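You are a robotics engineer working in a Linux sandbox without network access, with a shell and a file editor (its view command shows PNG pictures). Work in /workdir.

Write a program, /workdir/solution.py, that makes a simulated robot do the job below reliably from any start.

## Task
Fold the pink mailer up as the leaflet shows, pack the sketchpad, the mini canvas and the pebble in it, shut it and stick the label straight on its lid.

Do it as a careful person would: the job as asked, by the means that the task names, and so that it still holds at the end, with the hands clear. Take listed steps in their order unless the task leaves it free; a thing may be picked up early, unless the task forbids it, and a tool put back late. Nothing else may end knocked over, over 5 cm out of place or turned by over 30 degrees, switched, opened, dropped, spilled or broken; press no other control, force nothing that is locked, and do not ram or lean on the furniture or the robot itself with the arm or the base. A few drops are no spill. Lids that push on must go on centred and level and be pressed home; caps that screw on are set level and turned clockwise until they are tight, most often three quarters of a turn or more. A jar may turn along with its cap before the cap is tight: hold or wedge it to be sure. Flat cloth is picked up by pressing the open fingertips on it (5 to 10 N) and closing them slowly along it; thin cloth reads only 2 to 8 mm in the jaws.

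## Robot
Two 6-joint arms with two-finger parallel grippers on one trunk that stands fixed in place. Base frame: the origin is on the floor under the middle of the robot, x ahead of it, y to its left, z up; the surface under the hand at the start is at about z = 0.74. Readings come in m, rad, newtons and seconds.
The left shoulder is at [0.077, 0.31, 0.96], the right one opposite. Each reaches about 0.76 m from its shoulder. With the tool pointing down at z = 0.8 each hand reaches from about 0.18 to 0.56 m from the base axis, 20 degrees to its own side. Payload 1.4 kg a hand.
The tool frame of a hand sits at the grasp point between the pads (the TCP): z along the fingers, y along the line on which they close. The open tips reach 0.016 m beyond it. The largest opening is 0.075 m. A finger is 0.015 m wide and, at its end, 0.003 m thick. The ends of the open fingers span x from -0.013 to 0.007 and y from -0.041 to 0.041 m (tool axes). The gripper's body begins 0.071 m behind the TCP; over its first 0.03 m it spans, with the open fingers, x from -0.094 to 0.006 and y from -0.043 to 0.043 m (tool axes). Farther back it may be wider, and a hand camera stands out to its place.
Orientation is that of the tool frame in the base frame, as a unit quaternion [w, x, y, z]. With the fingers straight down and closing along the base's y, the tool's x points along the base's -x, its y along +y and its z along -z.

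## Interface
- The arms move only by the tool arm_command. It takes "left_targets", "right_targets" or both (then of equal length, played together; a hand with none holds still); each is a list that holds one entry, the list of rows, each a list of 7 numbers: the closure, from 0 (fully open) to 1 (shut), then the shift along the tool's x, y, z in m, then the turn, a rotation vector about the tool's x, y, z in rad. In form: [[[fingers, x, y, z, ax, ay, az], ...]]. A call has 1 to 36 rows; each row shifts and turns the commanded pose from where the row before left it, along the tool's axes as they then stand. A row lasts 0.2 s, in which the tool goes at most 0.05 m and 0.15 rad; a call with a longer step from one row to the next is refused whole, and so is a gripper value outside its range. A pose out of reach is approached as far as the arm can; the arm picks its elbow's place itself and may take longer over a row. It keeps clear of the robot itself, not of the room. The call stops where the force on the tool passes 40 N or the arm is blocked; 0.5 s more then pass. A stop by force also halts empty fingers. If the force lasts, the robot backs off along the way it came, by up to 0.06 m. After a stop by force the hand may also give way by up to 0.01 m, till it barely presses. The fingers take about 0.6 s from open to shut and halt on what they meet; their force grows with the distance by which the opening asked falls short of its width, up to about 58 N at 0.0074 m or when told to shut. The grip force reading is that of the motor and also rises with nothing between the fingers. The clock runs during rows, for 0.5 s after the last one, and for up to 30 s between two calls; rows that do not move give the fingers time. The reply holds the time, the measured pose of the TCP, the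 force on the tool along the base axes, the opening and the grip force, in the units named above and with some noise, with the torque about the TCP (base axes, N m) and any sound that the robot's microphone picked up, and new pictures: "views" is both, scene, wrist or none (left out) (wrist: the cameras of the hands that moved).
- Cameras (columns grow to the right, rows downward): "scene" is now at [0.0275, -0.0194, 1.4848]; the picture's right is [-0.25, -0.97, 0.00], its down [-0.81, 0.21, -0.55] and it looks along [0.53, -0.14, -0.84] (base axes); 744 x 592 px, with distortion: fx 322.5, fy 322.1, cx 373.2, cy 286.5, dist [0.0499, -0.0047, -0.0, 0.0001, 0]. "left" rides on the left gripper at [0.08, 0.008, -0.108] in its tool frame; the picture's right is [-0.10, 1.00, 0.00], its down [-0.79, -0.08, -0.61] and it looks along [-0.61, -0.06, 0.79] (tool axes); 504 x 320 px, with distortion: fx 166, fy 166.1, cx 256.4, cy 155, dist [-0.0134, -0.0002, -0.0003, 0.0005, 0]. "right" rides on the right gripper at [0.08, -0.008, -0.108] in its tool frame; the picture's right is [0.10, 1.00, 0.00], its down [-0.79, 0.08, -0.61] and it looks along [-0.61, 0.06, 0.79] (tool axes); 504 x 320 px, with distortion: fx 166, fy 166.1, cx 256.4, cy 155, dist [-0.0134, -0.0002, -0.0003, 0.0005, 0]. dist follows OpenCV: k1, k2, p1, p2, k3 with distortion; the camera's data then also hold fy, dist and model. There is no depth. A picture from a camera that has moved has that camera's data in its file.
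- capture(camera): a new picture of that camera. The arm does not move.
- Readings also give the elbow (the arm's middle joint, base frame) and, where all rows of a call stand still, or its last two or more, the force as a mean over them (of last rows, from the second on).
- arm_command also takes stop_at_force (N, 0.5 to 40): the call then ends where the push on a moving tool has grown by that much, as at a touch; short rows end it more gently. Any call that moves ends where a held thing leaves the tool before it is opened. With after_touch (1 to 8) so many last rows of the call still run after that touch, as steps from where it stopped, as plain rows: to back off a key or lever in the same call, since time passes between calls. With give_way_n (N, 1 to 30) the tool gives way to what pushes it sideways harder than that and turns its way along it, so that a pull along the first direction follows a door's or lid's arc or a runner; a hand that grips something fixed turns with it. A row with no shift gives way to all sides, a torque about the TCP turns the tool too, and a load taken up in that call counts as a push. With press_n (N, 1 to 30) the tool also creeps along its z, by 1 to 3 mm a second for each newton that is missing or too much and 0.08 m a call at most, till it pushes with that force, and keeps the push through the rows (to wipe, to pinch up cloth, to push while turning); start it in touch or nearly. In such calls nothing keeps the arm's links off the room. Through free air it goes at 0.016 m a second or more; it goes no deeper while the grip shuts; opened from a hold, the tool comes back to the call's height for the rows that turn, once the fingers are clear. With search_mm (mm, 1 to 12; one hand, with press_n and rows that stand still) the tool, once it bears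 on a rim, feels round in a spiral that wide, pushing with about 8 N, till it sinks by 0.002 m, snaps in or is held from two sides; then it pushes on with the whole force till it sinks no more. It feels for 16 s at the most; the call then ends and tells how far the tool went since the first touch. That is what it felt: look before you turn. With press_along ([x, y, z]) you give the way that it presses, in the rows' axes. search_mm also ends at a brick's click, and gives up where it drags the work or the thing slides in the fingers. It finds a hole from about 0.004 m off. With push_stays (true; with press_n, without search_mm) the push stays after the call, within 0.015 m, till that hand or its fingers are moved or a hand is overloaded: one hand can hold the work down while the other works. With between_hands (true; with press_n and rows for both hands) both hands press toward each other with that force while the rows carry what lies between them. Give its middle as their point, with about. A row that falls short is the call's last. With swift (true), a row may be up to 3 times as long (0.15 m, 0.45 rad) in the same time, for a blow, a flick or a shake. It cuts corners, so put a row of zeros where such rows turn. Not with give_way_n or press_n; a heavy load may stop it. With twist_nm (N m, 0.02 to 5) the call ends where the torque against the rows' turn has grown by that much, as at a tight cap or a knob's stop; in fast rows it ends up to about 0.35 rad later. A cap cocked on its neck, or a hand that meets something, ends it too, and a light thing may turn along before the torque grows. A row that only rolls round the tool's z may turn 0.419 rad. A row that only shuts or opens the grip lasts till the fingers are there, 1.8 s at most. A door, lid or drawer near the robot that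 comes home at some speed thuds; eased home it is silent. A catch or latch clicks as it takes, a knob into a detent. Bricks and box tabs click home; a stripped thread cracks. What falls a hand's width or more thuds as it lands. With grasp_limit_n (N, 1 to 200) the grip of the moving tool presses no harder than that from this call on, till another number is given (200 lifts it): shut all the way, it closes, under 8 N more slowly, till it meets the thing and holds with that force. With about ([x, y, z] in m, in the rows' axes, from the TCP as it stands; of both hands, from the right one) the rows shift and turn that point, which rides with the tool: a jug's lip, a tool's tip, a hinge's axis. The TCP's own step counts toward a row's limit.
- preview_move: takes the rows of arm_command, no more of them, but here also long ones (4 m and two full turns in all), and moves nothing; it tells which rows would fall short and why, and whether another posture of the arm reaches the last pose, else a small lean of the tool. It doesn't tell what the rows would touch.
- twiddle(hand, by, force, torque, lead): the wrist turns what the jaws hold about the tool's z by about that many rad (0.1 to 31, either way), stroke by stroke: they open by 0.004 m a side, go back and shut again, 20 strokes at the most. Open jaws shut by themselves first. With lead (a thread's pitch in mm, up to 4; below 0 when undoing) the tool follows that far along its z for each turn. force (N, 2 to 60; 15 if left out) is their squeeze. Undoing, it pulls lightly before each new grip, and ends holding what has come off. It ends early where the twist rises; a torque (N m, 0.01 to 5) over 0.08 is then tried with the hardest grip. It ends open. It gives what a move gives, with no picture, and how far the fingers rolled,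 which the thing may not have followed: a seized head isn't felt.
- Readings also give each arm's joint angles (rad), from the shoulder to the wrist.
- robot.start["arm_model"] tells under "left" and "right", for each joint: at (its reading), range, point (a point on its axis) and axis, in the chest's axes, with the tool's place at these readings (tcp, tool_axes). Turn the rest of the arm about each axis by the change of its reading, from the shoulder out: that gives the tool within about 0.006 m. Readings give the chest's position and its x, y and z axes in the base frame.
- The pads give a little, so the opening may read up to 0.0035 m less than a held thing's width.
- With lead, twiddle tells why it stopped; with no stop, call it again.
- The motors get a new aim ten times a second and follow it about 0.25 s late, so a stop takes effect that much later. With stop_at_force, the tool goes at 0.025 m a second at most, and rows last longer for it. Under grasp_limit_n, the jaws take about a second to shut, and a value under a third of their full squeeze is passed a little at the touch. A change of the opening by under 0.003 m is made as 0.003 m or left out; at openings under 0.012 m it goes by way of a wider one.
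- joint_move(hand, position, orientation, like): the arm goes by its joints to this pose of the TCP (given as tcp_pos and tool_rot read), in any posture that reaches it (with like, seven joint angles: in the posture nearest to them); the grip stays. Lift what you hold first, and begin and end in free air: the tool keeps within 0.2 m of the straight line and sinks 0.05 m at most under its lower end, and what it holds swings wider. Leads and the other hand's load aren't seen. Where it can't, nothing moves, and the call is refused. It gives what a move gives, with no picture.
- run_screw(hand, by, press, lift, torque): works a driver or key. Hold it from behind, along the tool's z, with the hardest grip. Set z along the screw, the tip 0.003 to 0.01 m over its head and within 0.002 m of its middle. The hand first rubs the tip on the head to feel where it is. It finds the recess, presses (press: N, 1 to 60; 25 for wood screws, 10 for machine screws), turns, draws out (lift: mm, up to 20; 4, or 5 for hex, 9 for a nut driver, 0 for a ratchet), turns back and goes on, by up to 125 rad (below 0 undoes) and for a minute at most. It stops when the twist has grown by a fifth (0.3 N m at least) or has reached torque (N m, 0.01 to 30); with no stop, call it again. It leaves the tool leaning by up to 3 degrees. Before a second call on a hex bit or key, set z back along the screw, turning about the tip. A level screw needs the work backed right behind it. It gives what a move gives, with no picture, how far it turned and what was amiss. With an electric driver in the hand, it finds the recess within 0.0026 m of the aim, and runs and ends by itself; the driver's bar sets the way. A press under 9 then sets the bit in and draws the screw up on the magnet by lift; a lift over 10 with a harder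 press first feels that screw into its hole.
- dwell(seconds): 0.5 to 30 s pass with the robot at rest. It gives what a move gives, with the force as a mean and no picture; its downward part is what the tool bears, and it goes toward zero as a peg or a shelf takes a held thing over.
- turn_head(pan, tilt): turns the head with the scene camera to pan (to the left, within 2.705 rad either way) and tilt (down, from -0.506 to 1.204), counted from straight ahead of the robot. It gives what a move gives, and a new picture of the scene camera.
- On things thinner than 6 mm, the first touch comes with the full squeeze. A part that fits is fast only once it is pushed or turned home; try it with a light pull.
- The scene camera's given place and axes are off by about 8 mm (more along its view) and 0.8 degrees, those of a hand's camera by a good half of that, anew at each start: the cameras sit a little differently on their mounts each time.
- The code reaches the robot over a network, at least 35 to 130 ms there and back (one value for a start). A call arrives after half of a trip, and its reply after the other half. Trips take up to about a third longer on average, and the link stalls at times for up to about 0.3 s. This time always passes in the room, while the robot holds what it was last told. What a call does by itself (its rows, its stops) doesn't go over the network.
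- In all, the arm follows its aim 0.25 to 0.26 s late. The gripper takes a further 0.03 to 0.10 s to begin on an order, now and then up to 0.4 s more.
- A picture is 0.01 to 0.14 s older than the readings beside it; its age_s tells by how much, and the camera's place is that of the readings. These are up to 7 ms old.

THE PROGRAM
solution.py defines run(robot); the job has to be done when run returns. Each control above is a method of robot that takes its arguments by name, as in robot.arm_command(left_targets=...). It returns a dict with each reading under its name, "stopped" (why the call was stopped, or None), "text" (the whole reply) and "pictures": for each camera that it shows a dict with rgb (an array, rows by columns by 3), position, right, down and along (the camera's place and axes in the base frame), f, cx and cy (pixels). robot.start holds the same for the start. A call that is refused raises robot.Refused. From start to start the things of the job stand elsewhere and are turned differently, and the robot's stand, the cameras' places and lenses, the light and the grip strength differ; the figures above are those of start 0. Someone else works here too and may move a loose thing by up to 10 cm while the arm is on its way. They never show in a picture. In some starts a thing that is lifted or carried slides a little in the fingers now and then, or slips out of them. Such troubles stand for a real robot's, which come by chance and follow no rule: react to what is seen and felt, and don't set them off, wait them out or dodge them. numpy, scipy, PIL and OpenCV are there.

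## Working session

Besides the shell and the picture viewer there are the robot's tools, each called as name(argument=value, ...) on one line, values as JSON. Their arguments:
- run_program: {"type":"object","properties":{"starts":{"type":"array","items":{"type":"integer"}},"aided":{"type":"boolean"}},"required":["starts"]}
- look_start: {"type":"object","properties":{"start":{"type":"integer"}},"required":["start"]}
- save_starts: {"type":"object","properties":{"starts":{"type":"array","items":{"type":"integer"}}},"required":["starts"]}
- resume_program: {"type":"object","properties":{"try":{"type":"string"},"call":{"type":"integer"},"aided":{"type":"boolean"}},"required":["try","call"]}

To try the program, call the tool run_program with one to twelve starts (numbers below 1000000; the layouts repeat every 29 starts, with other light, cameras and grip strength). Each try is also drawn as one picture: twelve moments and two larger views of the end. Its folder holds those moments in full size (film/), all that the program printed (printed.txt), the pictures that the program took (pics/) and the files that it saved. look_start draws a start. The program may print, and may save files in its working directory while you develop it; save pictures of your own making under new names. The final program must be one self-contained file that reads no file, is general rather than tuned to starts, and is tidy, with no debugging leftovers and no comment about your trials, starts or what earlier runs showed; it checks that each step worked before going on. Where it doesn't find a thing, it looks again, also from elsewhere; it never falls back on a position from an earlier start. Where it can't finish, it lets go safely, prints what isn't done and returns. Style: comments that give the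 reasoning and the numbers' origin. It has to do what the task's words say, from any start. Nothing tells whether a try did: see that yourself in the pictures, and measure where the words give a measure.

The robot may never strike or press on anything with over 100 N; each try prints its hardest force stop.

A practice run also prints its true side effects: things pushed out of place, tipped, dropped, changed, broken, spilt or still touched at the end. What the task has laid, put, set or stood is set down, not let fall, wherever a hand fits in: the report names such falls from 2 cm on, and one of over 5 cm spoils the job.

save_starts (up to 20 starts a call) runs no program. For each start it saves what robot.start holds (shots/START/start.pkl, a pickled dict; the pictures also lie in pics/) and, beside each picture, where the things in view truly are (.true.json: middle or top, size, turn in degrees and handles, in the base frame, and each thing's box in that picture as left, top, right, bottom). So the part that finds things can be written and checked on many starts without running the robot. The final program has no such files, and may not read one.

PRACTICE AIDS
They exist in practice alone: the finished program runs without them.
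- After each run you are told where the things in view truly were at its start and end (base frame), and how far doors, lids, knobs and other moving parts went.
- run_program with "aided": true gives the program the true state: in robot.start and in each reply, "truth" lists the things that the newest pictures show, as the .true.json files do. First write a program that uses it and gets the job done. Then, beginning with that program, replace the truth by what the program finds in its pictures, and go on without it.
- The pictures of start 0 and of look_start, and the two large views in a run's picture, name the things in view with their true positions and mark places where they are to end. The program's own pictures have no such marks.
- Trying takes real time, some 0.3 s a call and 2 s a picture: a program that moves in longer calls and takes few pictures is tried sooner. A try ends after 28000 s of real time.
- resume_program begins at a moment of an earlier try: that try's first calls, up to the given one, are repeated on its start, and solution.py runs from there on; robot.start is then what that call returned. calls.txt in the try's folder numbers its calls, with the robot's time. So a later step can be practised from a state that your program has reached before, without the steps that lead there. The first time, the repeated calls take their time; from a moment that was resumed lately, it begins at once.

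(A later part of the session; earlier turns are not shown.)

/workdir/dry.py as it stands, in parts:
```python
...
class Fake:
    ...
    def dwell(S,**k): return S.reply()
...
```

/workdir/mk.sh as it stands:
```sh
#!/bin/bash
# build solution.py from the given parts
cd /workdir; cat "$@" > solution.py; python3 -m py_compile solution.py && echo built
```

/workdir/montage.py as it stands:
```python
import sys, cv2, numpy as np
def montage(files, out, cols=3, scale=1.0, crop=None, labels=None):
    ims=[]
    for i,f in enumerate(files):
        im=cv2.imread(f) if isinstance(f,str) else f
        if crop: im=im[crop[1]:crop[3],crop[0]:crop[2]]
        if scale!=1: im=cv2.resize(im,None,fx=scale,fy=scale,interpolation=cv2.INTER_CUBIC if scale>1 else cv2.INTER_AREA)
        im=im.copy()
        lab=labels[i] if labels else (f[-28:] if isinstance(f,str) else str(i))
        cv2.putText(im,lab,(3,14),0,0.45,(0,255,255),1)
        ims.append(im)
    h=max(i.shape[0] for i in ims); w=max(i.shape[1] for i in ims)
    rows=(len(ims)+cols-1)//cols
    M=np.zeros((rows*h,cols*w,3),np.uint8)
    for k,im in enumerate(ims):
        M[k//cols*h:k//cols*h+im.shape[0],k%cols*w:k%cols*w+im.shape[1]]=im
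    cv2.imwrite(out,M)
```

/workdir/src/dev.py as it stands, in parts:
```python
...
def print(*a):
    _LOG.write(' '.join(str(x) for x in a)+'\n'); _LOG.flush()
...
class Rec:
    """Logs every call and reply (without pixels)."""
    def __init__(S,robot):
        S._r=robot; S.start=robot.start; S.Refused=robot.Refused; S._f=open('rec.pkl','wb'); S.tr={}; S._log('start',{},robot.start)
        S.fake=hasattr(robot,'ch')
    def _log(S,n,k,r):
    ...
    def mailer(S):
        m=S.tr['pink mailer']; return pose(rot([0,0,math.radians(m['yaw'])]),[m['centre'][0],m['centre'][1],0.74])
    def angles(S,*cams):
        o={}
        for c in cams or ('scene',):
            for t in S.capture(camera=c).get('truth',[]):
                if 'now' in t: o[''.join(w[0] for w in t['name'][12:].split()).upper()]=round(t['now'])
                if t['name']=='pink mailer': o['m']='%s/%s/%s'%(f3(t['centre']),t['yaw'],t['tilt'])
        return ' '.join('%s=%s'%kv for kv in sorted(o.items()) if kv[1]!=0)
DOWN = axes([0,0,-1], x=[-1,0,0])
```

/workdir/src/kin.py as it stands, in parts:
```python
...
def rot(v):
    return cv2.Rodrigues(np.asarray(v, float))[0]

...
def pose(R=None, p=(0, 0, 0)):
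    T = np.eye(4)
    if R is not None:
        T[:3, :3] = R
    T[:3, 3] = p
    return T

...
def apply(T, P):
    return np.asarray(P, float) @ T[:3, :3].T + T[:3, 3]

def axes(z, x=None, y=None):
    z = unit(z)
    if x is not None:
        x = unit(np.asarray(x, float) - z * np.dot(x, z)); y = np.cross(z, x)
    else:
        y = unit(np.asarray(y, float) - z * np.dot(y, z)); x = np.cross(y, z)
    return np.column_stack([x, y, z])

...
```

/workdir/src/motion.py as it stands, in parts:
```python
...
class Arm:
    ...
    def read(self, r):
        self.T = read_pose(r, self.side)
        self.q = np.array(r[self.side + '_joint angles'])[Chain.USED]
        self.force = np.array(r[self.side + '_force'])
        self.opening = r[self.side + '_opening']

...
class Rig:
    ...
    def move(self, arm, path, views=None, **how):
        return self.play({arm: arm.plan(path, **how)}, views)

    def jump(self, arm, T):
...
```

run_program(starts=[4], aided=true)

```text
start 4: the program ran to its end; ended at 24 s after 24 calls; force stops 0; side effects: mailer is still touched; picture: runs/016_start4/film.png
truly, at the start (base frame, m): pink mailer middle [0.463, -0.244, 0.741], turned -112.0 degrees; sketchpad middle [0.675, 0.225, 0.754], turned -151.0 degrees; pink mailer inside top [0.466, -0.245, 0.743], turned -112.0 degrees; mini canvas middle [0.626, 0.148, 0.754], turned 125.0 degrees; pebble middle [0.584, 0.216, 0.755], turned -59.0 degrees; label middle [0.494, 0.114, 0.821], turned 121.0 degrees; pink mailer front wall middle [0.379, -0.21, 0.741], turned to 0.0 degrees (shut 90.0, open 0.0); pink mailer left front ear middle [0.424, -0.103, 0.741], turned to -0.0 degrees (shut 90.0, open 0.0); pink mailer right front ear middle [0.336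, -0.318, 0.741], turned to -0.0 degrees (shut 90.0, open 0.0); label feeder middle [0.459, 0.093, 0.783], turned 121.0 degrees; pink mailer left outer wall middle [0.51, -0.128, 0.741], turned to -0.0 degrees (shut 90.0, open 0.0); pink mailer left wall top middle [0.523, -0.096, 0.741], turned to 0.0 degrees (shut 90.0, open 0.0); pink mailer left inner wall middle [0.536, -0.064, 0.741], turned to 0.0 degrees (shut 90.0, open 0.0); pink mailer right outer wall middle [0.415, -0.36, 0.741], turned to -0.0 degrees (shut 90.0, open 0.0); pink mailer right wall top middle [0.402, -0.392, 0.741], turned to 0.0 degrees (shut 90.0, open 0.0); pink mailer back wall middle [0.546, -0.278, 0.741], turned to -0.0 degrees (shut 90.0, open 0.0)
truly, at the end (base frame, m): pink mailer middle [0.423, -0.231, 0.741], turned -112.0 degrees; sketchpad middle [0.675, 0.225, 0.754], turned -151.0 degrees; pink mailer inside top [0.427, -0.233, 0.743], turned -112.0 degrees; mini canvas middle [0.626, 0.148, 0.754], turned 125.0 degrees; label middle [0.494, 0.114, 0.821], turned 121.0 degrees; pink mailer left outer wall middle [0.471, -0.116, 0.741], turned to 0.0 degrees (shut 90.0, open 0.0); pink mailer left wall top middle [0.484, -0.083, 0.741], turned to 0.0 degrees (shut 90.0, open 0.0); pink mailer left front ear middle [0.385, -0.09, 0.742], turned to 0.0 degrees (shut 90.0, open 0.0); pink mailer front wall middle [0.34, -0.197, 0.742], turned to 0.1 degrees (shut 90.0, open 0.0); pink mailer left back ear middle [0.55, -0.158, 0.742], turned to 0.0 degrees (shut 90.0, open 0.0); pink mailer left inner wall middle [0.497, -0.052, 0.742], turned to 0.0 degrees (shut 90.0, open 0.0); pink mailer back wall middle [0.507, -0.266, 0.741], turned to -0.0 degrees (shut 90.0, open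 0.0); pink mailer right inner wall middle [0.349, -0.411, 0.742], turned to 0.0 degrees (shut 90.0, open 0.0); pink mailer right wall top middle [0.362, -0.379, 0.742], turned to 0.0 degrees (shut 90.0, open 0.0); pink mailer right outer wall middle [0.376, -0.347, 0.742], turned to -0.0 degrees (shut 90.0, open 0.0); pink mailer right front ear middle [0.297, -0.305, 0.742], turned to 0.0 degrees (shut 90.0, open 0.0)
truly, parts that move: pink mailer front wall turns from 90 (shut) to 0 (open) degrees: 0 at the start, 0 to 0.1 on the way, 0.1 at the end; pink mailer left front ear turns from 90 (shut) to 0 (open) degrees: -0 at the start, -0 to -0 on the way, 0 at the end; pink mailer right front ear turns from 90 (shut) to 0 (open) degrees: -0 at the start, -0 to -0 on the way, 0 at the end; pink mailer left outer wall turns from 90 (shut) to 0 (open) degrees: -0 at the start, -0 to -0 on the way, 0 at the end; pink mailer left wall top turns from 90 (shut) to 0 (open) degrees: 0 at the start, 0 to 0 on the way, 0 at the end; pink mailer left inner wall turns from 90 (shut) to 0 (open) degrees: 0 at the start, 0 to 0 on the way, 0 at the end; pink mailer right outer wall turns from 90 (shut) to 0 (open) degrees: -0 at the start, -0 to -0 on the way, -0 at the end; pink mailer right wall top turns from 90 (shut) to 0 (open) degrees: 0 at the start, 0 to 0 on the way, 0 at the end
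```

```bash
cd /workdir; d=$(ls -d runs/* | tail -1); cat $d/log.txt; tail -3 $d/calls.txt; ls $d/pics | grep png | tr '\n' ' '
```

```text
 . l 1.4 [359 200 902] e [-1 0 2] [-0 -0 0] F [-1 -0 0] o [-1 1 -0] g75 
 . r 2.7 [364 -351 905] e [4 -1 5] [-0 -1 -0] F [-1 1 -0] o [-1 -0 0] g75 
 . r 3.6 [356 -298 899] e [-4 2 -1] [-0 0 0] F [0 0 -0] o [-1 0 1] g75 
 . l 4.8 [359 200 901] e [-1 0 1] [-0 -0 -0] F [-1 1 1] o [2 1 1] g0 
 . r 6.6 [491 -255 837] e [-0 1 1] [0 -0 0] F [-3 -0 1] o [-1 0 0] g75 
 . r 7.8 [489 -255 782] e [-1 0 -4] [0 0 0] F [1 0 -1] o [-0 -0 -1] g75 
 . r 8.9 [490 -255 759] e [-1 -0 -0] [0 0 0] F [-1 0 0] o [-0 -0 -1] g75 
 . r 9.7 [490 -256 757] e [-1 -0 -2] [-0 -0 0] F [0 0 6] o [-1 -1 0] g75 
m=[463 -244 741]/-112.0/0
 . r 11.2 [463 -245 758] e [-0 -1 -2] [0 -1 0] F [3 -1 6] o [-1 0 -0] g75 
m=[448 -240 741]/-112.0/0
 . r 12.6 [436 -233 758] e [1 -0 -1] [0 -0 -0] F [3 -1 3] o [-1 0 -0] g75 
m=[434 -234 741]/-112.0/0
 . r 13.9 [416 -225 758] e [-1 1 -1] [0 0 0] F [4 -0 3] o [0 0 0] g75 
m=[423 -230 741]/-112.0/0
 . r 14.7 [418 -225 759] e [1 0 -0] [0 -0 0] F [2 0 -0] o [-1 1 -1] g75 
 . r 15.7 [415 -224 816] e [-1 1 0] [0 0 0] F [1 1 0] o [0 0 0] g75 
 . r 17.9 [330 -420 900] e [0 0 -0] [-0 0 -0] F [0 0 0] o [-1 -0 -0] g0 
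m=[423 -230 741]/-112.0/0
 . l 21.2 [430 -159 792] e [-1 2 2] [0 -0 0] F [-1 1 1] o [1 -1 -0] g0 
 . l 22.6 [435 -164 766] e [3 -4 12] [-1 -1 0] F [-1 0 1] o [0 -0 -1] g0 
 . l 23.3 [434 -165 764] e [3 -5 11] [-1 -1 0] F [-0 2 3] o [0 -0 -0] g0 
 . l 24.1 [435 -164 762] e [3 -4 9] [-1 -1 0] F [-1 3 9] o [0 -0 -1] g0 
m=[423 -231 741]/-112.0/0
22 23.3 s arm_command
23 24.1 s arm_command
24 24.2 s capture
000_left.png 000_right.png 000_scene.png 005_right.png 007_right.png 009_right.png 010_right.png 012_right.png 015_right.png 017_right.png 022_scene.png 028_scene.png 
```

```bash
cd /workdir; cat > exp.py <<'E'
def run(robot):
    robot=Rec(robot); G=Rig(robot); L,Rt=G.arms; Rt.grip=L.grip=1
    print(robot.angles()); M=robot.mailer(); R=M[:3,:3]
    if robot.fake: M=M@pose(None,[0,-.04,0]); G.jump(Rt,pose(DOWN,[0.33,-0.42,0.9]))
    def T(y,z,tilt=12):
        a=math.radians(tilt)
        Rl=axes(R@[0,math.sin(a),-math.cos(a)], x=R@[1,0,0])
        return pose(Rl,apply(M,[0.075,y+.016,z])-Rl@[0,0,0.016])
    G.move(Rt,T(-.135,.05)); G.move(Rt,[T(-.135,-.025)],speed=.05)
    G.move(Rt,T(-.110,-.025),speed=.04,views='wrist')
    G.move(Rt,T(-.105,-.025),push=R@[0,1,0],speed=.04)
    c=lambda a: (math.cos(math.radians(a)),math.sin(math.radians(a)))
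    for a in (10,20,30,45):
        G.move(Rt,T(-.045-.063*c(a)[0],.063*c(a)[1]-.025),push=R@[0,1,0],speed=.04); print(robot.angles('right'))
    for y,z in ((-0.09,0.015),(-0.075,0.02),(-0.06,0.025),(-0.045,0.03),(-0.03,0.03),(-0.015,0.02),(-0.0,0.012)):
        G.move(Rt,T(y,z),speed=.04)
        a=robot.angles('right')
        G.move(Rt,T(-0.118,0.004),speed=.06)
        print(y,z,a,'->',robot.angles('right'))
    robot.dwell(seconds=20); print(robot.angles('right'))
E
./mk.sh src/kin.py src/motion.py src/dev.py exp.py; python3 dry.py 4 | grep -E "FAIL|BODY|ARMS|tight|Error"
```

```text
built
```

resume_program(try="016_start4", call=24, aided=true)

```text
start 4: the program ran to its end; ended at 89 s after 44 calls; force stops 0; side effects: mailer is still touched; picture: runs/017_start4/film.png
truly, at the start (base frame, m): pink mailer middle [0.463, -0.244, 0.741], turned -112.0 degrees; sketchpad middle [0.675, 0.225, 0.754], turned -151.0 degrees; pink mailer inside top [0.466, -0.245, 0.743], turned -112.0 degrees; mini canvas middle [0.626, 0.148, 0.754], turned 125.0 degrees; pebble middle [0.584, 0.216, 0.755], turned -59.0 degrees; label middle [0.494, 0.114, 0.821], turned 121.0 degrees; pink mailer front wall middle [0.379, -0.21, 0.741], turned to 0.0 degrees (shut 90.0, open 0.0); pink mailer left front ear middle [0.424, -0.103, 0.741], turned to -0.0 degrees (shut 90.0, open 0.0); pink mailer right front ear middle [0.336, -0.318, 0.741], turned to -0.0 degrees (shut 90.0, open 0.0); label feeder middle [0.459, 0.093, 0.783], turned 121.0 degrees; pink mailer left outer wall middle [0.51, -0.128, 0.741], turned to -0.0 degrees (shut 90.0, open 0.0); pink mailer left wall top middle [0.523, -0.096, 0.741], turned to 0.0 degrees (shut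 90.0, open 0.0); pink mailer left inner wall middle [0.536, -0.064, 0.741], turned to 0.0 degrees (shut 90.0, open 0.0); pink mailer right outer wall middle [0.415, -0.36, 0.741], turned to -0.0 degrees (shut 90.0, open 0.0); pink mailer right wall top middle [0.402, -0.392, 0.741], turned to 0.0 degrees (shut 90.0, open 0.0); pink mailer back wall middle [0.546, -0.278, 0.741], turned to -0.0 degrees (shut 90.0, open 0.0)
truly, at the end (base frame, m): pink mailer middle [0.433, -0.234, 0.741], turned -106.0 degrees; sketchpad middle [0.675, 0.225, 0.754], turned -151.0 degrees; pink mailer inside top [0.437, -0.235, 0.743], turned -106.0 degrees; mini canvas middle [0.626, 0.148, 0.754], turned 125.0 degrees; label middle [0.494, 0.114, 0.821], turned 121.0 degrees; pink mailer left outer wall middle [0.469, -0.114, 0.741], turned to 0.0 degrees (shut 90.0, open 0.0); pink mailer left wall top middle [0.479, -0.08, 0.742], turned to -0.0 degrees (shut 90.0, open 0.0); pink mailer left front ear middle [0.381, -0.097, 0.742], turned to 0.0 degrees (shut 90.0, open 0.0); pink mailer right front ear middle [0.315, -0.32, 0.742], turned to -0.0 degrees (shut 90.0, open 0.0); pink mailer front wall middle [0.347, -0.208, 0.742], turned to 0.1 degrees (shut 90.0, open 0.0); pink mailer left back ear middle [0.552, -0.148, 0.742], turned to 0.0 degrees (shut 90.0, open 0.0); pink mailer left inner wall middle [0.488, -0.048, 0.742], turned to -0.0 degrees (shut 90.0, open 0.0); pink mailer back wall middle [0.52, -0.26, 0.742], turned to 0.0 degrees (shut 90.0, open 0.0); pink mailer right outer wall middle [0.398, -0.354, 0.742], turned to 0.0 degrees (shut 90.0, open 0.0); pink mailer right wall top middle [0.388, -0.387, 0.742], turned to -0.0 degrees (shut 90.0, open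 0.0); pink mailer left lid wing middle [0.636, -0.184, 0.742], turned to 0.0 degrees (shut 90.0, open 0.0)
truly, parts that move: pink mailer front wall turns from 90 (shut) to 0 (open) degrees: 0 at the start, 0 to 1.4 on the way, 0.1 at the end; pink mailer left front ear turns from 90 (shut) to 0 (open) degrees: -0 at the start, -0 to -0 on the way, 0 at the end; pink mailer right front ear turns from 90 (shut) to 0 (open) degrees: -0 at the start, -0 to -0 on the way, -0 at the end; pink mailer left outer wall turns from 90 (shut) to 0 (open) degrees: -0 at the start, -0 to -0 on the way, 0 at the end; pink mailer left wall top turns from 90 (shut) to 0 (open) degrees: 0 at the start, 0 to 0 on the way, -0 at the end; pink mailer left inner wall turns from 90 (shut) to 0 (open) degrees: 0 at the start, 0 to 0 on the way, -0 at the end; pink mailer right outer wall turns from 90 (shut) to 0 (open) degrees: -0 at the start, -0 to -0 on the way, 0 at the end; pink mailer right wall top turns from 90 (shut) to 0 (open) degrees: 0 at the start, 0 to 0 on the way, -0 at the end
```

```bash
cd /workdir; d=$(ls -d runs/* | tail -1); cat $d/log.txt
```

```text
m=[423 -231 741]/-112.0/0
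 . r 25.1 [330 -420 900] e [0 0 -0] [-0 0 -0] F [0 1 0] o [-1 2 9] g0 
 . r 27.9 [243 -241 805] e [-2 -2 -1] [-0 0 -0] F [-1 -0 0] o [-2 2 9] g0 
 . r 30.0 [240 -243 728] e [-5 -3 -3] [-0 0 -0] F [-0 -0 1] o [-3 3 10] g0 
 . r 31.4 [268 -249 730] e [1 0 -1] [0 0 -0] F [-1 -0 1] o [-2 3 8] g0 
 . r 32.2 [277 -249 731] e [5 2 0] [0 -1 0] F [-1 0 0] o [-2 4 10] g0 
 . r 33.2 [278 -247 742] e [7 3 1] [1 -2 0] F [1 -0 -1] o [-2 3 9] g0 
FW=1 m=[423 -231 741]/-112.0/0
 . r 34.2 [278 -250 753] e [5 2 1] [0 -1 0] F [-1 0 -1] o [-2 2 9] g0 
FW=1 m=[423 -231 741]/-112.0/0
 . r 35.3 [280 -252 762] e [2 1 -0] [0 -0 -0] F [-0 1 -1] o [-2 2 7] g0 
FW=1 m=[424 -232 741]/-112.0/0
 . r 36.5 [293 -256 776] e [6 1 1] [0 -1 0] F [-1 0 -1] o [-2 2 8] g0 
FW=1 m=[424 -232 741]/-112.0/0
 . r 37.4 [284 -258 769] e [-3 -1 -2] [0 0 0] F [-0 -0 1] o [-2 2 8] g0 
 . r 38.6 [257 -249 758] e [-3 -3 -2] [-0 0 0] F [1 0 0] o [-1 2 10] g0 
-0.09 0.015 FW=1 m=[424 -232 741]/-112.0/0 -> FW=1 m=[424 -232 741]/-112.0/0
 . r 40.5 [300 -262 774] e [0 1 -1] [0 0 0] F [-1 -0 -0] o [-2 2 10] g0 
 . r 42.0 [258 -248 758] e [-2 -1 -1] [0 -0 -0] F [0 -1 0] o [-0 2 9] g0 
-0.075 0.02 FW=1 m=[424 -232 741]/-112.0/0 -> FW=1 m=[424 -232 741]/-112.0/0
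 . r 44.3 [314 -268 780] e [0 0 -0] [-0 -0 0] F [-1 -0 -0] o [-2 2 10] g0 
 . r 46.1 [258 -247 760] e [-3 -1 0] [0 0 -0] F [2 -1 -1] o [-1 1 9] g0 
-0.06 0.025 FW=1 m=[424 -232 741]/-112.0/0 -> FW=1 m=[424 -232 741]/-112.0/0
 . r 48.8 [329 -274 785] e [1 -1 -0] [-0 0 0] F [-1 -0 -0] o [-2 2 9] g0 
 . r 50.9 [260 -248 758] e [-0 -2 -2] [0 0 0] F [1 1 -0] o [-1 2 9] g0 
-0.045 0.03 FW=1 m=[424 -232 741]/-112.0/0 -> FW=1 m=[424 -232 741]/-112.0/0
 . r 53.9 [342 -280 783] e [0 -1 -2] [-0 0 -0] F [0 0 0] o [-2 2 9] g0 
 . r 56.2 [261 -245 759] e [0 1 -0] [-0 0 0] F [1 -0 -0] o [-1 2 9] g0 
-0.03 0.03 FW=1 m=[424 -232 741]/-112.0/0 -> FW=1 m=[424 -232 741]/-112.0/0
 . r 59.6 [357 -285 774] e [1 -0 -1] [0 -0 0] F [-0 -0 -0] o [-2 2 8] g0 
 . r 62.1 [258 -247 758] e [-2 -1 -2] [0 0 -0] F [1 -0 -0] o [-1 1 10] g0 
-0.015 0.02 FW=1 m=[424 -232 741]/-112.0/0 -> FW=1 m=[424 -232 741]/-112.0/0
 . r 65.8 [369 -290 766] e [-1 -0 -2] [-0 0 0] F [-1 1 1] o [-1 1 8] g0 
 . r 68.4 [258 -247 760] e [-2 -1 0] [-0 0 0] F [1 -1 -1] o [-0 2 9] g0 
-0.0 0.012 m=[433 -234 741]/-106.0/0 -> m=[433 -234 741]/-106.0/0
m=[433 -234 741]/-106.0/0
```

```bash
cd /workdir; python3 - <<'E'
s=open('exp.py').read()
s=s.replace("tilt=12","tilt=20").replace("push=R@[0,1,0]","push=R@[0,3,0]").replace("[0.075,y+.016,z]","[0.045,y+.016,z]")
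s=s.replace("for a in (10,20,30,45):\n        G.move(Rt,T(-.045-.063*c(a)[0],.063*c(a)[1]-.025),push=R@[0,3,0],speed=.04); print(robot.angles('right'))",
"for a in (5,10,20,30,45):\n        G.move(Rt,T(-.045-.063*c(a)[0],.063*c(a)[1]-.025),push=R@[0,3,0],speed=.04); print(robot.angles('right'))")
s=s.replace("T(-.110,-.025)","T(-.115,-.025)").replace("T(-.135,","T(-.14,")
open('exp.py','w').write(s)
E
./mk.sh src/kin.py src/motion.py src/dev.py exp.py; python3 dry.py 4 | grep -E "FAIL|BODY|ARMS|tight|Error"; python3 -c "
from montage import montage
import glob
f=sorted(glob.glob('runs/017_start4/pics/*right.png'))
montage(f[0:4],'m1.png',2,1.5)"
```

```text
built
3 r tcp [ 0.285 -0.226  0.728] q [ 0.63  0.47  2.58 -0.09  1.87 -0.59] wrist [ 0.24 -0.17  0.96]  BODY 0.010
```

View /workdir/m1.png

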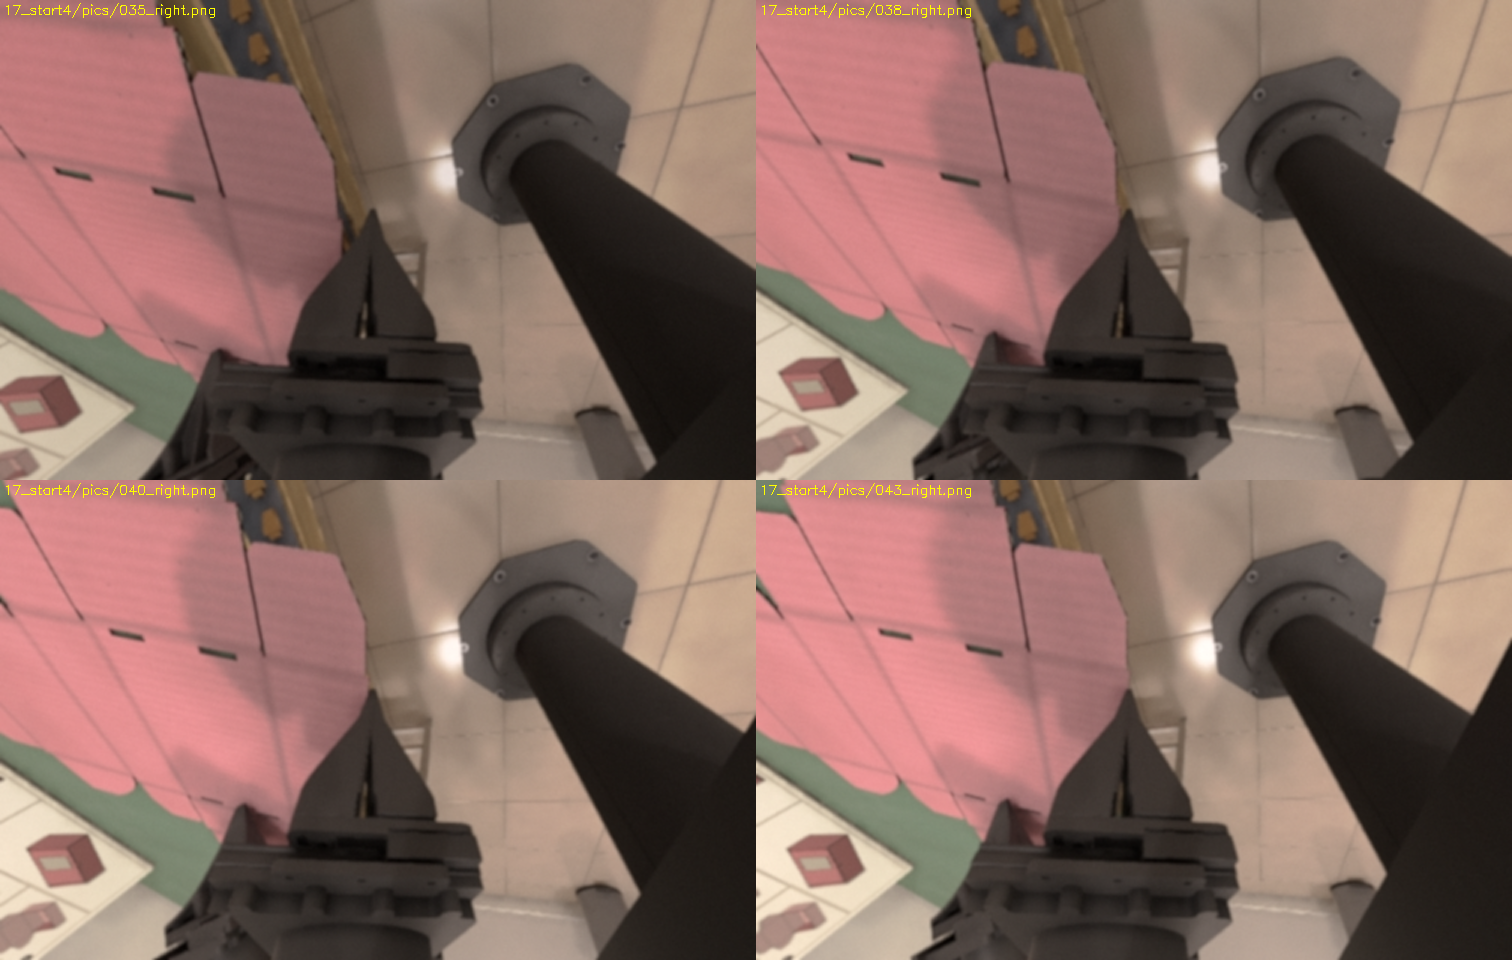

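```bash
cd /workdir; sed -i "s/S.fake=hasattr(robot,'ch')/S.fake=type(robot).__name__=='Fake'/" src/dev.py; python3 - <<'E'
s=open('exp.py').read()
s=s.replace("tilt=20","tilt=15").replace("push=R@[0,3,0]","push=R@[0,1.5,0]").replace("[0.045,y+.016,z]","[0.06,y,z]").replace("T(-.115,-.025)","T(-.122,-.025)").replace("T(-.105,","T(-.118,")
s=s.replace("T(-.045-.063","T(-.055-.063")
open('exp.py','w').write(s)
E
./mk.sh src/kin.py src/motion.py src/dev.py exp.py; python3 dry.py 4 | grep -E "FAIL|BODY|ARMS|tight|Error"
```

```text
built
3 r tcp [ 0.266 -0.234  0.728] q [ 0.6   0.43  2.62 -0.04  1.79 -0.61] wrist [ 0.24 -0.18  0.96]  BODY 0.005
```

resume_program(try="016_start4", call=24, aided=true)

```text
start 4: the program ran to its end; ended at 89 s after 45 calls; force stops 0; side effects: mailer is still touched; picture: runs/018_start4/film.png
truly, at the start (base frame, m): pink mailer middle [0.463, -0.244, 0.741], turned -112.0 degrees; sketchpad middle [0.675, 0.225, 0.754], turned -151.0 degrees; pink mailer inside top [0.466, -0.245, 0.743], turned -112.0 degrees; mini canvas middle [0.626, 0.148, 0.754], turned 125.0 degrees; pebble middle [0.584, 0.216, 0.755], turned -59.0 degrees; label middle [0.494, 0.114, 0.821], turned 121.0 degrees; pink mailer front wall middle [0.379, -0.21, 0.741], turned to 0.0 degrees (shut 90.0, open 0.0); pink mailer left front ear middle [0.424, -0.103, 0.741], turned to -0.0 degrees (shut 90.0, open 0.0); pink mailer right front ear middle [0.336, -0.318, 0.741], turned to -0.0 degrees (shut 90.0, open 0.0); label feeder middle [0.459, 0.093, 0.783], turned 121.0 degrees; pink mailer left outer wall middle [0.51, -0.128, 0.741], turned to -0.0 degrees (shut 90.0, open 0.0); pink mailer left wall top middle [0.523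, -0.096, 0.741], turned to 0.0 degrees (shut 90.0, open 0.0); pink mailer left inner wall middle [0.536, -0.064, 0.741], turned to 0.0 degrees (shut 90.0, open 0.0); pink mailer right outer wall middle [0.415, -0.36, 0.741], turned to -0.0 degrees (shut 90.0, open 0.0); pink mailer right wall top middle [0.402, -0.392, 0.741], turned to 0.0 degrees (shut 90.0, open 0.0); pink mailer back wall middle [0.546, -0.278, 0.741], turned to -0.0 degrees (shut 90.0, open 0.0)
truly, at the end (base frame, m): pink mailer middle [0.433, -0.234, 0.741], turned -107.0 degrees; sketchpad middle [0.675, 0.225, 0.754], turned -151.0 degrees; pink mailer inside top [0.437, -0.235, 0.743], turned -107.0 degrees; mini canvas middle [0.626, 0.148, 0.754], turned 125.0 degrees; label middle [0.494, 0.114, 0.821], turned 121.0 degrees; pink mailer left outer wall middle [0.47, -0.114, 0.742], turned to 0.6 degrees (shut 90.0, open 0.0); pink mailer right front ear middle [0.313, -0.318, 0.742], turned to -0.0 degrees (shut 90.0, open 0.0); pink mailer front wall middle [0.347, -0.207, 0.742], turned to 0.5 degrees (shut 90.0, open 0.0); pink mailer left wall top middle [0.481, -0.081, 0.742], turned to 0.0 degrees (shut 90.0, open 0.0); pink mailer left front ear middle [0.382, -0.096, 0.742], turned to 1.2 degrees (shut 90.0, open 0.0); pink mailer left back ear middle [0.553, -0.15, 0.742], turned to 1.3 degrees (shut 90.0, open 0.0); pink mailer left inner wall middle [0.491, -0.048, 0.743], turned to -0.0 degrees (shut 90.0, open 0.0); pink mailer back wall middle [0.519, -0.261, 0.742], turned to 0.0 degrees (shut 90.0, open 0.0); pink mailer right outer wall middle [0.395, -0.353, 0.742], turned to 0.2 degrees (shut 90.0, open 0.0); pink mailer right wall top middle [0.385, -0.386, 0.742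], turned to -0.1 degrees (shut 90.0, open 0.0); pink mailer right inner wall middle [0.375, -0.419, 0.742], turned to -0.1 degrees (shut 90.0, open 0.0)
truly, parts that move: pink mailer front wall turns from 90 (shut) to 0 (open) degrees: 0 at the start, 0 to 5.4 on the way, 0.5 at the end; pink mailer left front ear turns from 90 (shut) to 0 (open) degrees: -0 at the start, -0 to 1.3 on the way, 1.2 at the end; pink mailer right front ear turns from 90 (shut) to 0 (open) degrees: -0 at the start, -0 to -0 on the way, -0 at the end; pink mailer left outer wall turns from 90 (shut) to 0 (open) degrees: -0 at the start, -0 to 1.8 on the way, 0.6 at the end; pink mailer left wall top turns from 90 (shut) to 0 (open) degrees: 0 at the start, 0 to 0 on the way, 0 at the end; pink mailer left inner wall turns from 90 (shut) to 0 (open) degrees: 0 at the start, 0 to 0 on the way, -0 at the end; pink mailer right outer wall turns from 90 (shut) to 0 (open) degrees: -0 at the start, -0.3 to 0.2 on the way, 0.2 at the end; pink mailer right wall top turns from 90 (shut) to 0 (open) degrees: 0 at the start, -0.1 to 0 on the way, -0.1 at the end
```

```bash
cd /workdir; d=$(ls -d runs/* | tail -1); cat $d/log.txt
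```

```text
m=[423 -231 741]/-112.0/0
 . r 27.1 [267 -237 809] e [0 -4 3] [-0 -1 0] F [-0 -1 0] o [-1 3 8] g0 
 . r 29.3 [266 -238 731] e [-1 -5 1] [-0 -1 1] F [0 0 2] o [-2 2 9] g0 
 . r 30.4 [283 -242 733] e [-1 -3 2] [0 0 0] F [-2 0 1] o [-0 1 8] g0 
 . r 31.2 [285 -245 732] e [-2 -4 2] [-0 0 1] F [-2 0 0] o [0 1 8] g0 
 . r 32.0 [287 -246 737] e [-1 -5 1] [-0 0 0] F [-2 0 -3] o [-0 1 7] g0 
FW=4 m=[427 -232 742]/-110.0/0
 . r 32.9 [287 -247 743] e [-1 -5 2] [-0 0 0] F [-1 -0 -1] o [-1 1 6] g0 
FW=5 m=[428 -232 742]/-110.0/0
 . r 33.9 [289 -248 754] e [-2 -6 2] [-1 0 0] F [-2 -1 -2] o [0 0 6] g0 
FW=5 LBE=1 LFE=1 LOW=1 m=[429 -233 743]/-109.0/1
 . r 35.0 [292 -251 764] e [-3 -7 2] [-1 0 0] F [-2 0 -3] o [-0 1 6] g0 
FW=5 LBE=2 LFE=1 LOW=2 m=[432 -233 744]/-108.0/2
 . r 36.2 [316 -248 783] e [12 -1 8] [1 -3 1] F [0 0 -0] o [0 -1 6] g0 
LBE=1 LFE=1 LOW=1 m=[433 -233 741]/-107.0/0
 . r 37.3 [316 -254 775] e [3 -2 4] [0 -1 1] F [-1 0 0] o [-0 1 8] g0 
 . r 38.5 [288 -245 763] e [1 -4 3] [-0 -1 0] F [0 0 1] o [-1 2 7] g0 
-0.09 0.015 LBE=1 LFE=1 LOW=1 m=[433 -233 741]/-107.0/0 -> LBE=1 LFE=1 LOW=1 m=[433 -233 741]/-107.0/0
 . r 40.4 [329 -259 780] e [2 -2 5] [-0 -1 0] F [-1 0 -1] o [-2 2 8] g0 
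 . r 41.8 [288 -244 764] e [1 -3 5] [0 -1 0] F [0 -0 -1] o [-1 3 9] g0 
-0.075 0.02 LBE=1 LFE=1 LOW=1 m=[433 -233 741]/-107.0/0 -> LBE=1 LFE=1 LOW=1 m=[433 -233 741]/-107.0/0
 . r 44.1 [342 -264 785] e [1 -1 5] [0 -1 0] F [-0 0 0] o [-1 2 9] g0 
 . r 45.9 [288 -244 765] e [1 -3 5] [0 -1 0] F [0 0 -0] o [-1 2 9] g0 
-0.06 0.025 LBE=1 LFE=1 LOW=1 m=[433 -233 741]/-107.0/0 -> LBE=1 LFE=1 LOW=1 m=[433 -233 741]/-107.0/0
 . r 48.6 [357 -270 790] e [2 -2 5] [-0 -1 0] F [-1 0 0] o [-1 2 8] g0 
 . r 50.6 [288 -246 764] e [0 -5 4] [-0 -1 0] F [0 0 -0] o [-0 2 8] g0 
-0.045 0.03 LBE=1 LFE=1 LOW=1 m=[433 -233 741]/-107.0/0 -> LBE=1 LFE=1 LOW=1 m=[433 -233 741]/-107.0/0
 . r 53.7 [371 -276 792] e [2 -2 6] [0 -1 1] F [-0 0 0] o [-1 2 8] g0 
 . r 56.0 [287 -245 765] e [-0 -4 6] [-0 -1 0] F [1 0 1] o [-1 1 8] g0 
-0.03 0.03 LBE=1 LFE=1 LOW=1 m=[433 -233 741]/-107.0/0 -> LBE=1 LFE=1 LOW=1 m=[433 -233 741]/-107.0/0
 . r 59.5 [384 -283 781] e [1 -3 6] [-0 -1 0] F [-1 0 -0] o [-1 2 8] g0 
 . r 62.0 [289 -245 764] e [1 -4 4] [-0 -1 1] F [0 0 0] o [-1 2 9] g0 
-0.015 0.02 LBE=1 LFE=1 LOW=1 m=[433 -233 741]/-107.0/0 -> LBE=1 LFE=1 LOW=1 m=[433 -233 741]/-107.0/0
 . r 65.6 [399 -288 774] e [3 -2 6] [-0 -1 0] F [-2 1 1] o [-1 2 9] g0 
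 . r 68.3 [287 -246 764] e [-0 -5 4] [-0 -1 1] F [0 -1 -1] o [-1 2 8] g0 
-0.0 0.012 LBE=1 LFE=1 LOW=1 m=[433 -233 741]/-107.0/0 -> LBE=1 LFE=1 LOW=1 m=[433 -233 741]/-107.0/0
LBE=1 LFE=1 LOW=1 m=[433 -234 741]/-107.0/0
```

```bash
cd /workdir; sed -n 16,20p runs/016_start4/calls.txt; cat > exp.py <<'E'
def run(robot):
    robot=Rec(robot); G=Rig(robot); L,Rt=G.arms; Rt.grip=L.grip=1
    print(robot.angles()); M=robot.mailer(); R=M[:3,:3]
    if robot.fake: M=M@pose(None,[0,-.04,0]); G.jump(L,pose(DOWN,[0.36,0.2,0.9]))
    G.jump(Rt,pose(DOWN,[0.33,-0.42,0.91]))
    Rh=axes([0.2,-0.9,-1], x=[-1,0,0])
    P=lambda p: pose(Rh,apply(M,p)-Rh[:,2]*.016)
    h=[-.0,-.03,.003]
    G.move(L,P(h[:2]+[.04])); G.move(L,P(h),speed=.05)
    for f in (3,6): G.move(L,P(h),push=[0,0,-f])
    def T(y,z,tilt=15):
        a=math.radians(tilt)
        Rl=axes(R@[0,math.sin(a),-math.cos(a)], x=R@[1,0,0])
        return pose(Rl,apply(M,[0.065,y,z])-Rl@[0,0,0.016])
    G.move(Rt,T(-.14,.05)); G.move(Rt,[T(-.14,-.025)],speed=.05)
    G.move(Rt,T(-.12,-.025),push=R@[0,1.5,0],speed=.04)
    c=lambda a: (math.cos(math.radians(a)),math.sin(math.radians(a)))
    for a in (10,20,30,45):
        G.move(Rt,T(-.055-.063*c(a)[0],.063*c(a)[1]-.025),push=R@[0,2.5,1],speed=.04); print(robot.angles('right'))
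    for y,z in ((-0.09,0.015),(-0.075,0.02),(-0.06,0.025),(-0.045,0.03),(-0.03,0.03),(-0.015,0.025)):
        G.move(Rt,T(y,z),speed=.04)
        a=robot.angles('right')
        G.move(Rt,T(-0.118,0.004),speed=.06)
        print(y,z,a,'->',robot.angles('right'))
    robot.dwell(seconds=20); print(robot.angles('right'))
E
./mk.sh src/kin.py src/motion.py src/dev.py exp.py; python3 dry.py 4 | grep -E "FAIL|BODY|ARMS|tight|Error"
```

```text
16 14.7 s arm_command
17 15.7 s arm_command
18 17.9 s arm_command
19 17.9 s capture
20 21.2 s arm_command
built
8 r tcp [ 0.264 -0.239  0.728] q [ 0.59  0.42  2.64 -0.06  1.79 -0.63] wrist [ 0.23 -0.18  0.96]  BODY 0.003 ARMS -0.004
9 r tcp [ 0.296 -0.242  0.731] q [ 0.51  0.44  2.57 -0.06  1.79 -0.7 ] wrist [ 0.26 -0.19  0.96]  ARMS -0.008
10 r tcp [ 0.311 -0.24   0.75 ] q [ 0.49  0.36  2.56 -0.02  1.8  -0.72] wrist [ 0.26 -0.19  0.98]  ARMS -0.001
11 r tcp [ 0.313 -0.242  0.761] q [ 0.48  0.32  2.54  0.04  1.8  -0.73] wrist [ 0.26 -0.19  0.99]  ARMS 0.008
15 r tcp [ 0.284 -0.246  0.757] q [ 0.51  0.31  2.58  0.1   1.78 -0.69] wrist [ 0.25 -0.19  0.99]  ARMS 0.010
16 r tcp [ 0.329 -0.259  0.774] q [ 0.37  0.32  2.43  0.21  1.74 -0.83] wrist [ 0.29 -0.21  1.01]  ARMS 0.014
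17 r tcp [ 0.287 -0.244  0.761] q [ 0.51  0.29  2.58  0.1   1.78 -0.69] wrist [ 0.25 -0.19  0.99]  ARMS 0.011
19 r tcp [ 0.288 -0.244  0.761] q [ 0.51  0.29  2.58  0.1   1.78 -0.69] wrist [ 0.25 -0.19  0.99]  ARMS 0.011
21 r tcp [ 0.288 -0.244  0.761] q [ 0.51  0.29  2.58  0.1   1.78 -0.69] wrist [ 0.25 -0.19  0.99]  ARMS 0.011
22 r tcp [ 0.371 -0.277  0.784] q [ 0.27  0.38  2.28  0.28  1.72 -0.94] wrist [ 0.33 -0.22  1.02]  ARMS 0.015
23 r tcp [ 0.288 -0.244  0.761] q [ 0.51  0.29  2.58  0.1   1.78 -0.69] wrist [ 0.25 -0.19  0.99]  ARMS 0.011
24 r tcp [ 0.385 -0.282  0.778] q [ 0.24  0.42  2.23  0.28  1.72 -0.97] wrist [ 0.35 -0.23  1.01]  ARMS 0.013
25 r tcp [ 0.288 -0.244  0.761] q [ 0.51  0.29  2.58  0.1   1.78 -0.69] wrist [ 0.25 -0.19  0.99]  ARMS 0.011
```

```bash
cd /workdir; sed -i 's/Rh=axes(\[0.2,-0.9,-1\], x=\[-1,0,0\])/Rh=axes([0.1,-1.3,-1], x=[-1,0,0])/; s/h=\[-.0,-.03,.003\]/h=[-.01,-.025,.003]/; s/\[0.065,y,z\]/[0.075,y,z]/; s/tilt=15/tilt=12/' exp.py; ./mk.sh src/kin.py src/motion.py src/dev.py exp.py; python3 dry.py 4 | grep -E "FAIL|BODY|ARMS|tight|Error"
```

```text
built
8 r tcp [ 0.261 -0.248  0.728] q [ 0.53  0.41  2.64 -0.02  1.74 -0.68] wrist [ 0.24 -0.2   0.96]  BODY 0.006
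```

resume_program(try="016_start4", call=18, aided=true)

```text
start 4: the program ran to its end; ended at 82 s after 43 calls; force stops 0; side effects: mailer is still touched; picture: runs/019_start4/film.png
truly, at the start (base frame, m): pink mailer middle [0.463, -0.244, 0.741], turned -112.0 degrees; sketchpad middle [0.675, 0.225, 0.754], turned -151.0 degrees; pink mailer inside top [0.466, -0.245, 0.743], turned -112.0 degrees; mini canvas middle [0.626, 0.148, 0.754], turned 125.0 degrees; pebble middle [0.584, 0.216, 0.755], turned -59.0 degrees; label middle [0.494, 0.114, 0.821], turned 121.0 degrees; pink mailer front wall middle [0.379, -0.21, 0.741], turned to 0.0 degrees (shut 90.0, open 0.0); pink mailer left front ear middle [0.424, -0.103, 0.741], turned to -0.0 degrees (shut 90.0, open 0.0); pink mailer right front ear middle [0.336, -0.318, 0.741], turned to -0.0 degrees (shut 90.0, open 0.0); label feeder middle [0.459, 0.093, 0.783], turned 121.0 degrees; pink mailer left outer wall middle [0.51, -0.128, 0.741], turned to -0.0 degrees (shut 90.0, open 0.0); pink mailer left wall top middle [0.523, -0.096, 0.741], turned to 0.0 degrees (shut 90.0, open 0.0); pink mailer left inner wall middle [0.536, -0.064, 0.741], turned to 0.0 degrees (shut 90.0, open 0.0); pink mailer right outer wall middle [0.415, -0.36, 0.741], turned to -0.0 degrees (shut 90.0, open 0.0); pink mailer right wall top middle [0.402, -0.392, 0.741], turned to 0.0 degrees (shut 90.0, open 0.0); pink mailer back wall middle [0.546, -0.278, 0.741], turned to -0.0 degrees (shut 90.0, open 0.0)
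truly, at the end (base frame, m): pink mailer middle [0.432, -0.232, 0.741], turned -108.0 degrees; sketchpad middle [0.675, 0.225, 0.754], turned -151.0 degrees; pink mailer inside top [0.436, -0.233, 0.743], turned -108.0 degrees; mini canvas middle [0.626, 0.148, 0.754], turned 125.0 degrees; pebble middle [0.584, 0.216, 0.755], turned -59.0 degrees; label middle [0.494, 0.114, 0.821], turned 121.0 degrees; pink mailer right front ear middle [0.312, -0.316, 0.742], turned to -0.0 degrees (shut 90.0, open 0.0); pink mailer front wall middle [0.346, -0.205, 0.742], turned to 0.7 degrees (shut 90.0, open 0.0); pink mailer left outer wall middle [0.47, -0.113, 0.741], turned to 0.0 degrees (shut 90.0, open 0.0); pink mailer left front ear middle [0.382, -0.094, 0.742], turned to 0.0 degrees (shut 90.0, open 0.0); pink mailer left wall top middle [0.481, -0.08, 0.742], turned to -0.0 degrees (shut 90.0, open 0.0); pink mailer back wall middle [0.518, -0.26, 0.741], turned to -0.0 degrees (shut 90.0, open 0.0); pink mailer left back ear middle [0.552, -0.149, 0.742], turned to 0.0 degrees (shut 90.0, open 0.0); pink mailer right outer wall middle [0.394, -0.351, 0.741], turned to 0.0 degrees (shut 90.0, open 0.0); pink mailer left inner wall middle [0.491, -0.047, 0.742], turned to -0.0 degrees (shut 90.0, open 0.0); pink mailer right wall top middle [0.383, -0.385, 0.742], turned to -0.0 degrees (shut 90.0, open 0.0)
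truly, parts that move: pink mailer front wall turns from 90 (shut) to 0 (open) degrees: 0 at the start, 0 to 6.4 on the way, 0.7 at the end; pink mailer left front ear turns from 90 (shut) to 0 (open) degrees: -0 at the start, -0 to -0 on the way, 0 at the end; pink mailer right front ear turns from 90 (shut) to 0 (open) degrees: -0 at the start, -0 to -0 on the way, -0 at the end; pink mailer left outer wall turns from 90 (shut) to 0 (open) degrees: -0 at the start, -0 to -0 on the way, 0 at the end; pink mailer left wall top turns from 90 (shut) to 0 (open) degrees: 0 at the start, 0 to 0 on the way, -0 at the end; pink mailer left inner wall turns from 90 (shut) to 0 (open) degrees: 0 at the start, 0 to 0 on the way, -0 at the end; pink mailer right outer wall turns from 90 (shut) to 0 (open) degrees: -0 at the start, -0 to -0 on the way, 0 at the end; pink mailer right wall top turns from 90 (shut) to 0 (open) degrees: 0 at the start, 0 to 0 on the way, -0 at the end
```

```bash
cd /workdir; d=$(ls -d runs/* | tail -1); cat $d/log.txt
```

```text
m=[423 -230 741]/-112.0/0
 . r 18.8 [328 -419 905] e [-2 1 -5] [0 1 -0] F [-0 1 -1] o [0 -0 -0] g0 
 . l 22.2 [402 -198 789] e [-0 1 -0] [0 0 0] F [-1 1 1] o [1 1 -0] g0 
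 . l 23.6 [404 -201 760] e [2 -2 7] [-0 -0 -0] F [-2 3 4] o [-0 0 -1] g0 
 . l 24.3 [404 -201 758] e [1 -3 5] [-0 -0 -0] F [-1 2 4] o [-0 1 -0] g0 
 . l 25.1 [405 -200 756] e [2 -1 4] [-0 0 -0] F [0 1 7] o [-0 -1 -0] g0 
 . r 27.9 [260 -247 806] e [-2 -1 -0] [-0 0 -0] F [-1 0 1] o [-0 1 7] g0 
 . r 30.1 [258 -248 728] e [-4 -2 -2] [-0 0 0] F [-1 1 -0] o [-1 0 6] g0 
 . r 31.3 [279 -254 730] e [-1 -1 -1] [-0 0 0] F [-3 0 1] o [0 1 6] g0 
 . r 32.2 [283 -257 741] e [-0 -2 -1] [-0 0 0] F [-2 0 -3] o [1 -0 7] g0 
FW=6 m=[427 -232 741]/-110.0/0
 . r 33.3 [286 -258 751] e [-0 -2 -1] [-0 0 0] F [-1 -1 -3] o [0 1 6] g0 
FW=6 m=[429 -232 741]/-109.0/0
 . r 34.3 [289 -260 762] e [-1 -3 -0] [-0 0 0] F [-2 0 -2] o [1 0 6] g0 
FW=6 m=[431 -232 741]/-108.0/0
 . r 35.6 [317 -258 780] e [18 3 5] [1 -4 1] F [-1 0 -1] o [0 -1 7] g0 
FW=1 m=[432 -232 741]/-108.0/0
 . r 36.6 [310 -264 770] e [2 1 -0] [0 -1 0] F [-1 -0 0] o [0 -0 6] g0 
 . r 37.9 [280 -258 758] e [-3 -4 -2] [-0 1 0] F [1 -0 -0] o [0 -0 6] g0 
-0.09 0.015 FW=1 m=[432 -232 741]/-108.0/0 -> FW=1 m=[432 -232 741]/-108.0/0
 . r 39.8 [324 -271 775] e [2 -1 -1] [0 0 -0] F [-1 0 1] o [0 0 7] g0 
 . r 41.2 [281 -256 759] e [-2 -2 -0] [-0 0 -0] F [1 0 0] o [0 1 7] g0 
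-0.075 0.02 FW=1 m=[432 -232 741]/-108.0/0 -> FW=1 m=[432 -232 741]/-108.0/0
 . r 43.5 [336 -275 781] e [0 1 -0] [0 0 -0] F [-1 0 -1] o [0 0 7] g0 
 . r 45.3 [281 -254 759] e [-1 0 -1] [0 0 -0] F [1 0 -1] o [0 -0 8] g0 
-0.06 0.025 FW=1 m=[432 -232 741]/-108.0/0 -> FW=1 m=[432 -232 741]/-108.0/0
 . r 48.0 [349 -280 784] e [-1 1 -1] [0 -0 -0] F [-1 0 0] o [-0 0 7] g0 
 . r 50.1 [283 -255 760] e [0 -1 1] [0 0 -0] F [0 -1 -0] o [0 0 6] g0 
-0.045 0.03 FW=1 m=[432 -232 741]/-108.0/0 -> FW=1 m=[432 -232 741]/-108.0/0
 . r 53.1 [364 -286 784] e [-0 1 -1] [0 -0 0] F [0 0 0] o [0 -0 7] g0 
 . r 55.4 [280 -255 759] e [-2 -1 -1] [0 0 -0] F [1 0 1] o [1 -0 7] g0 
-0.03 0.03 FW=1 m=[432 -232 741]/-108.0/0 -> FW=1 m=[432 -232 741]/-108.0/0
 . r 58.9 [378 -292 782] e [-0 1 1] [-0 0 -0] F [-0 -1 -0] o [-1 0 7] g0 
 . r 61.3 [280 -256 760] e [-3 -2 -0] [-0 0 0] F [0 -0 -0] o [0 1 7] g0 
-0.015 0.025 FW=1 m=[432 -232 741]/-108.0/0 -> FW=1 m=[432 -232 741]/-108.0/0
FW=1 m=[432 -232 741]/-108.0/0
```

```bash
cd /workdir; cat > exp.py <<'E'
def run(robot):
    robot=Rec(robot); G=Rig(robot); L,Rt=G.arms; Rt.grip=L.grip=1
    print(robot.angles()); M=robot.mailer(); R=M[:3,:3]
    if robot.fake: M=M@pose(None,[0,-.04,0]); G.jump(L,pose(DOWN,[0.36,0.2,0.9]))
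    G.jump(Rt,pose(DOWN,[0.33,-0.42,0.91]))
    Rh=axes(R@[1.1,0,-1], y=R@[0,1,0]); Rh=Rh if Rh[2,0]<0 else Rh@rot([0,0,math.pi])
    P=lambda p: pose(Rh,apply(M,p)-Rh[:,2]*.016)
    h=[0.02,-.01,.003]
    G.move(L,P(h[:2]+[.04]),grip=0); G.move(L,P(h),speed=.05)
    for f in (3,6): G.move(L,P(h),push=[0,0,-f])
    def T(x,z,tilt=50):
        a=math.radians(tilt)
        Rl=axes(R@[-math.sin(a),0,-math.cos(a)], x=R@[0,-1,0])
        return pose(Rl,apply(M,[x,-.1,z])-Rl@[0,0,0.016])
    G.move(Rt,T(.17,.05)); G.move(Rt,[T(.17,-.02)],speed=.05)
    G.move(Rt,T(.128,-.02),speed=.04)
    for x,z in ((.128,0.0),(.128,.01),(.125,.02),(.115,.02),(.105,.02),(0.095,.025),(0.085,.03),(0.075,.03),(0.065,.025),(0.055,.02),(0.045,0.014)):
        G.move(Rt,T(x,z),speed=.04)
        a=robot.angles('right')
        G.move(Rt,T(.135,-0.01 if x>.11 else .003),speed=.06)
        print(x,z,a,'->',robot.angles('right'))
    robot.dwell(seconds=20); print(robot.angles('right'))
E
./mk.sh src/kin.py src/motion.py src/dev.py exp.py; python3 dry.py 4 | grep -E "FAIL|BODY|ARMS|tight|Error"
```

```text
builtTraceback (most recent call last):
  File "/workdir/dry.py", line 60, in <module>
    g={}; exec(open('solution.py').read(),g); g['run'](Fake(int(sys.argv[1])))
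                                              ~~~~~~~~^^^^^^^^^^^^^^^^^^^^^^^^
  File "<string>", line 228, in run
  File "<string>", line 174, in move
  File "<string>", line 122, in plan
  File "<string>", line 108, in solve
Unreachable: left hand: [ 0.411 -0.209  0.797]
```

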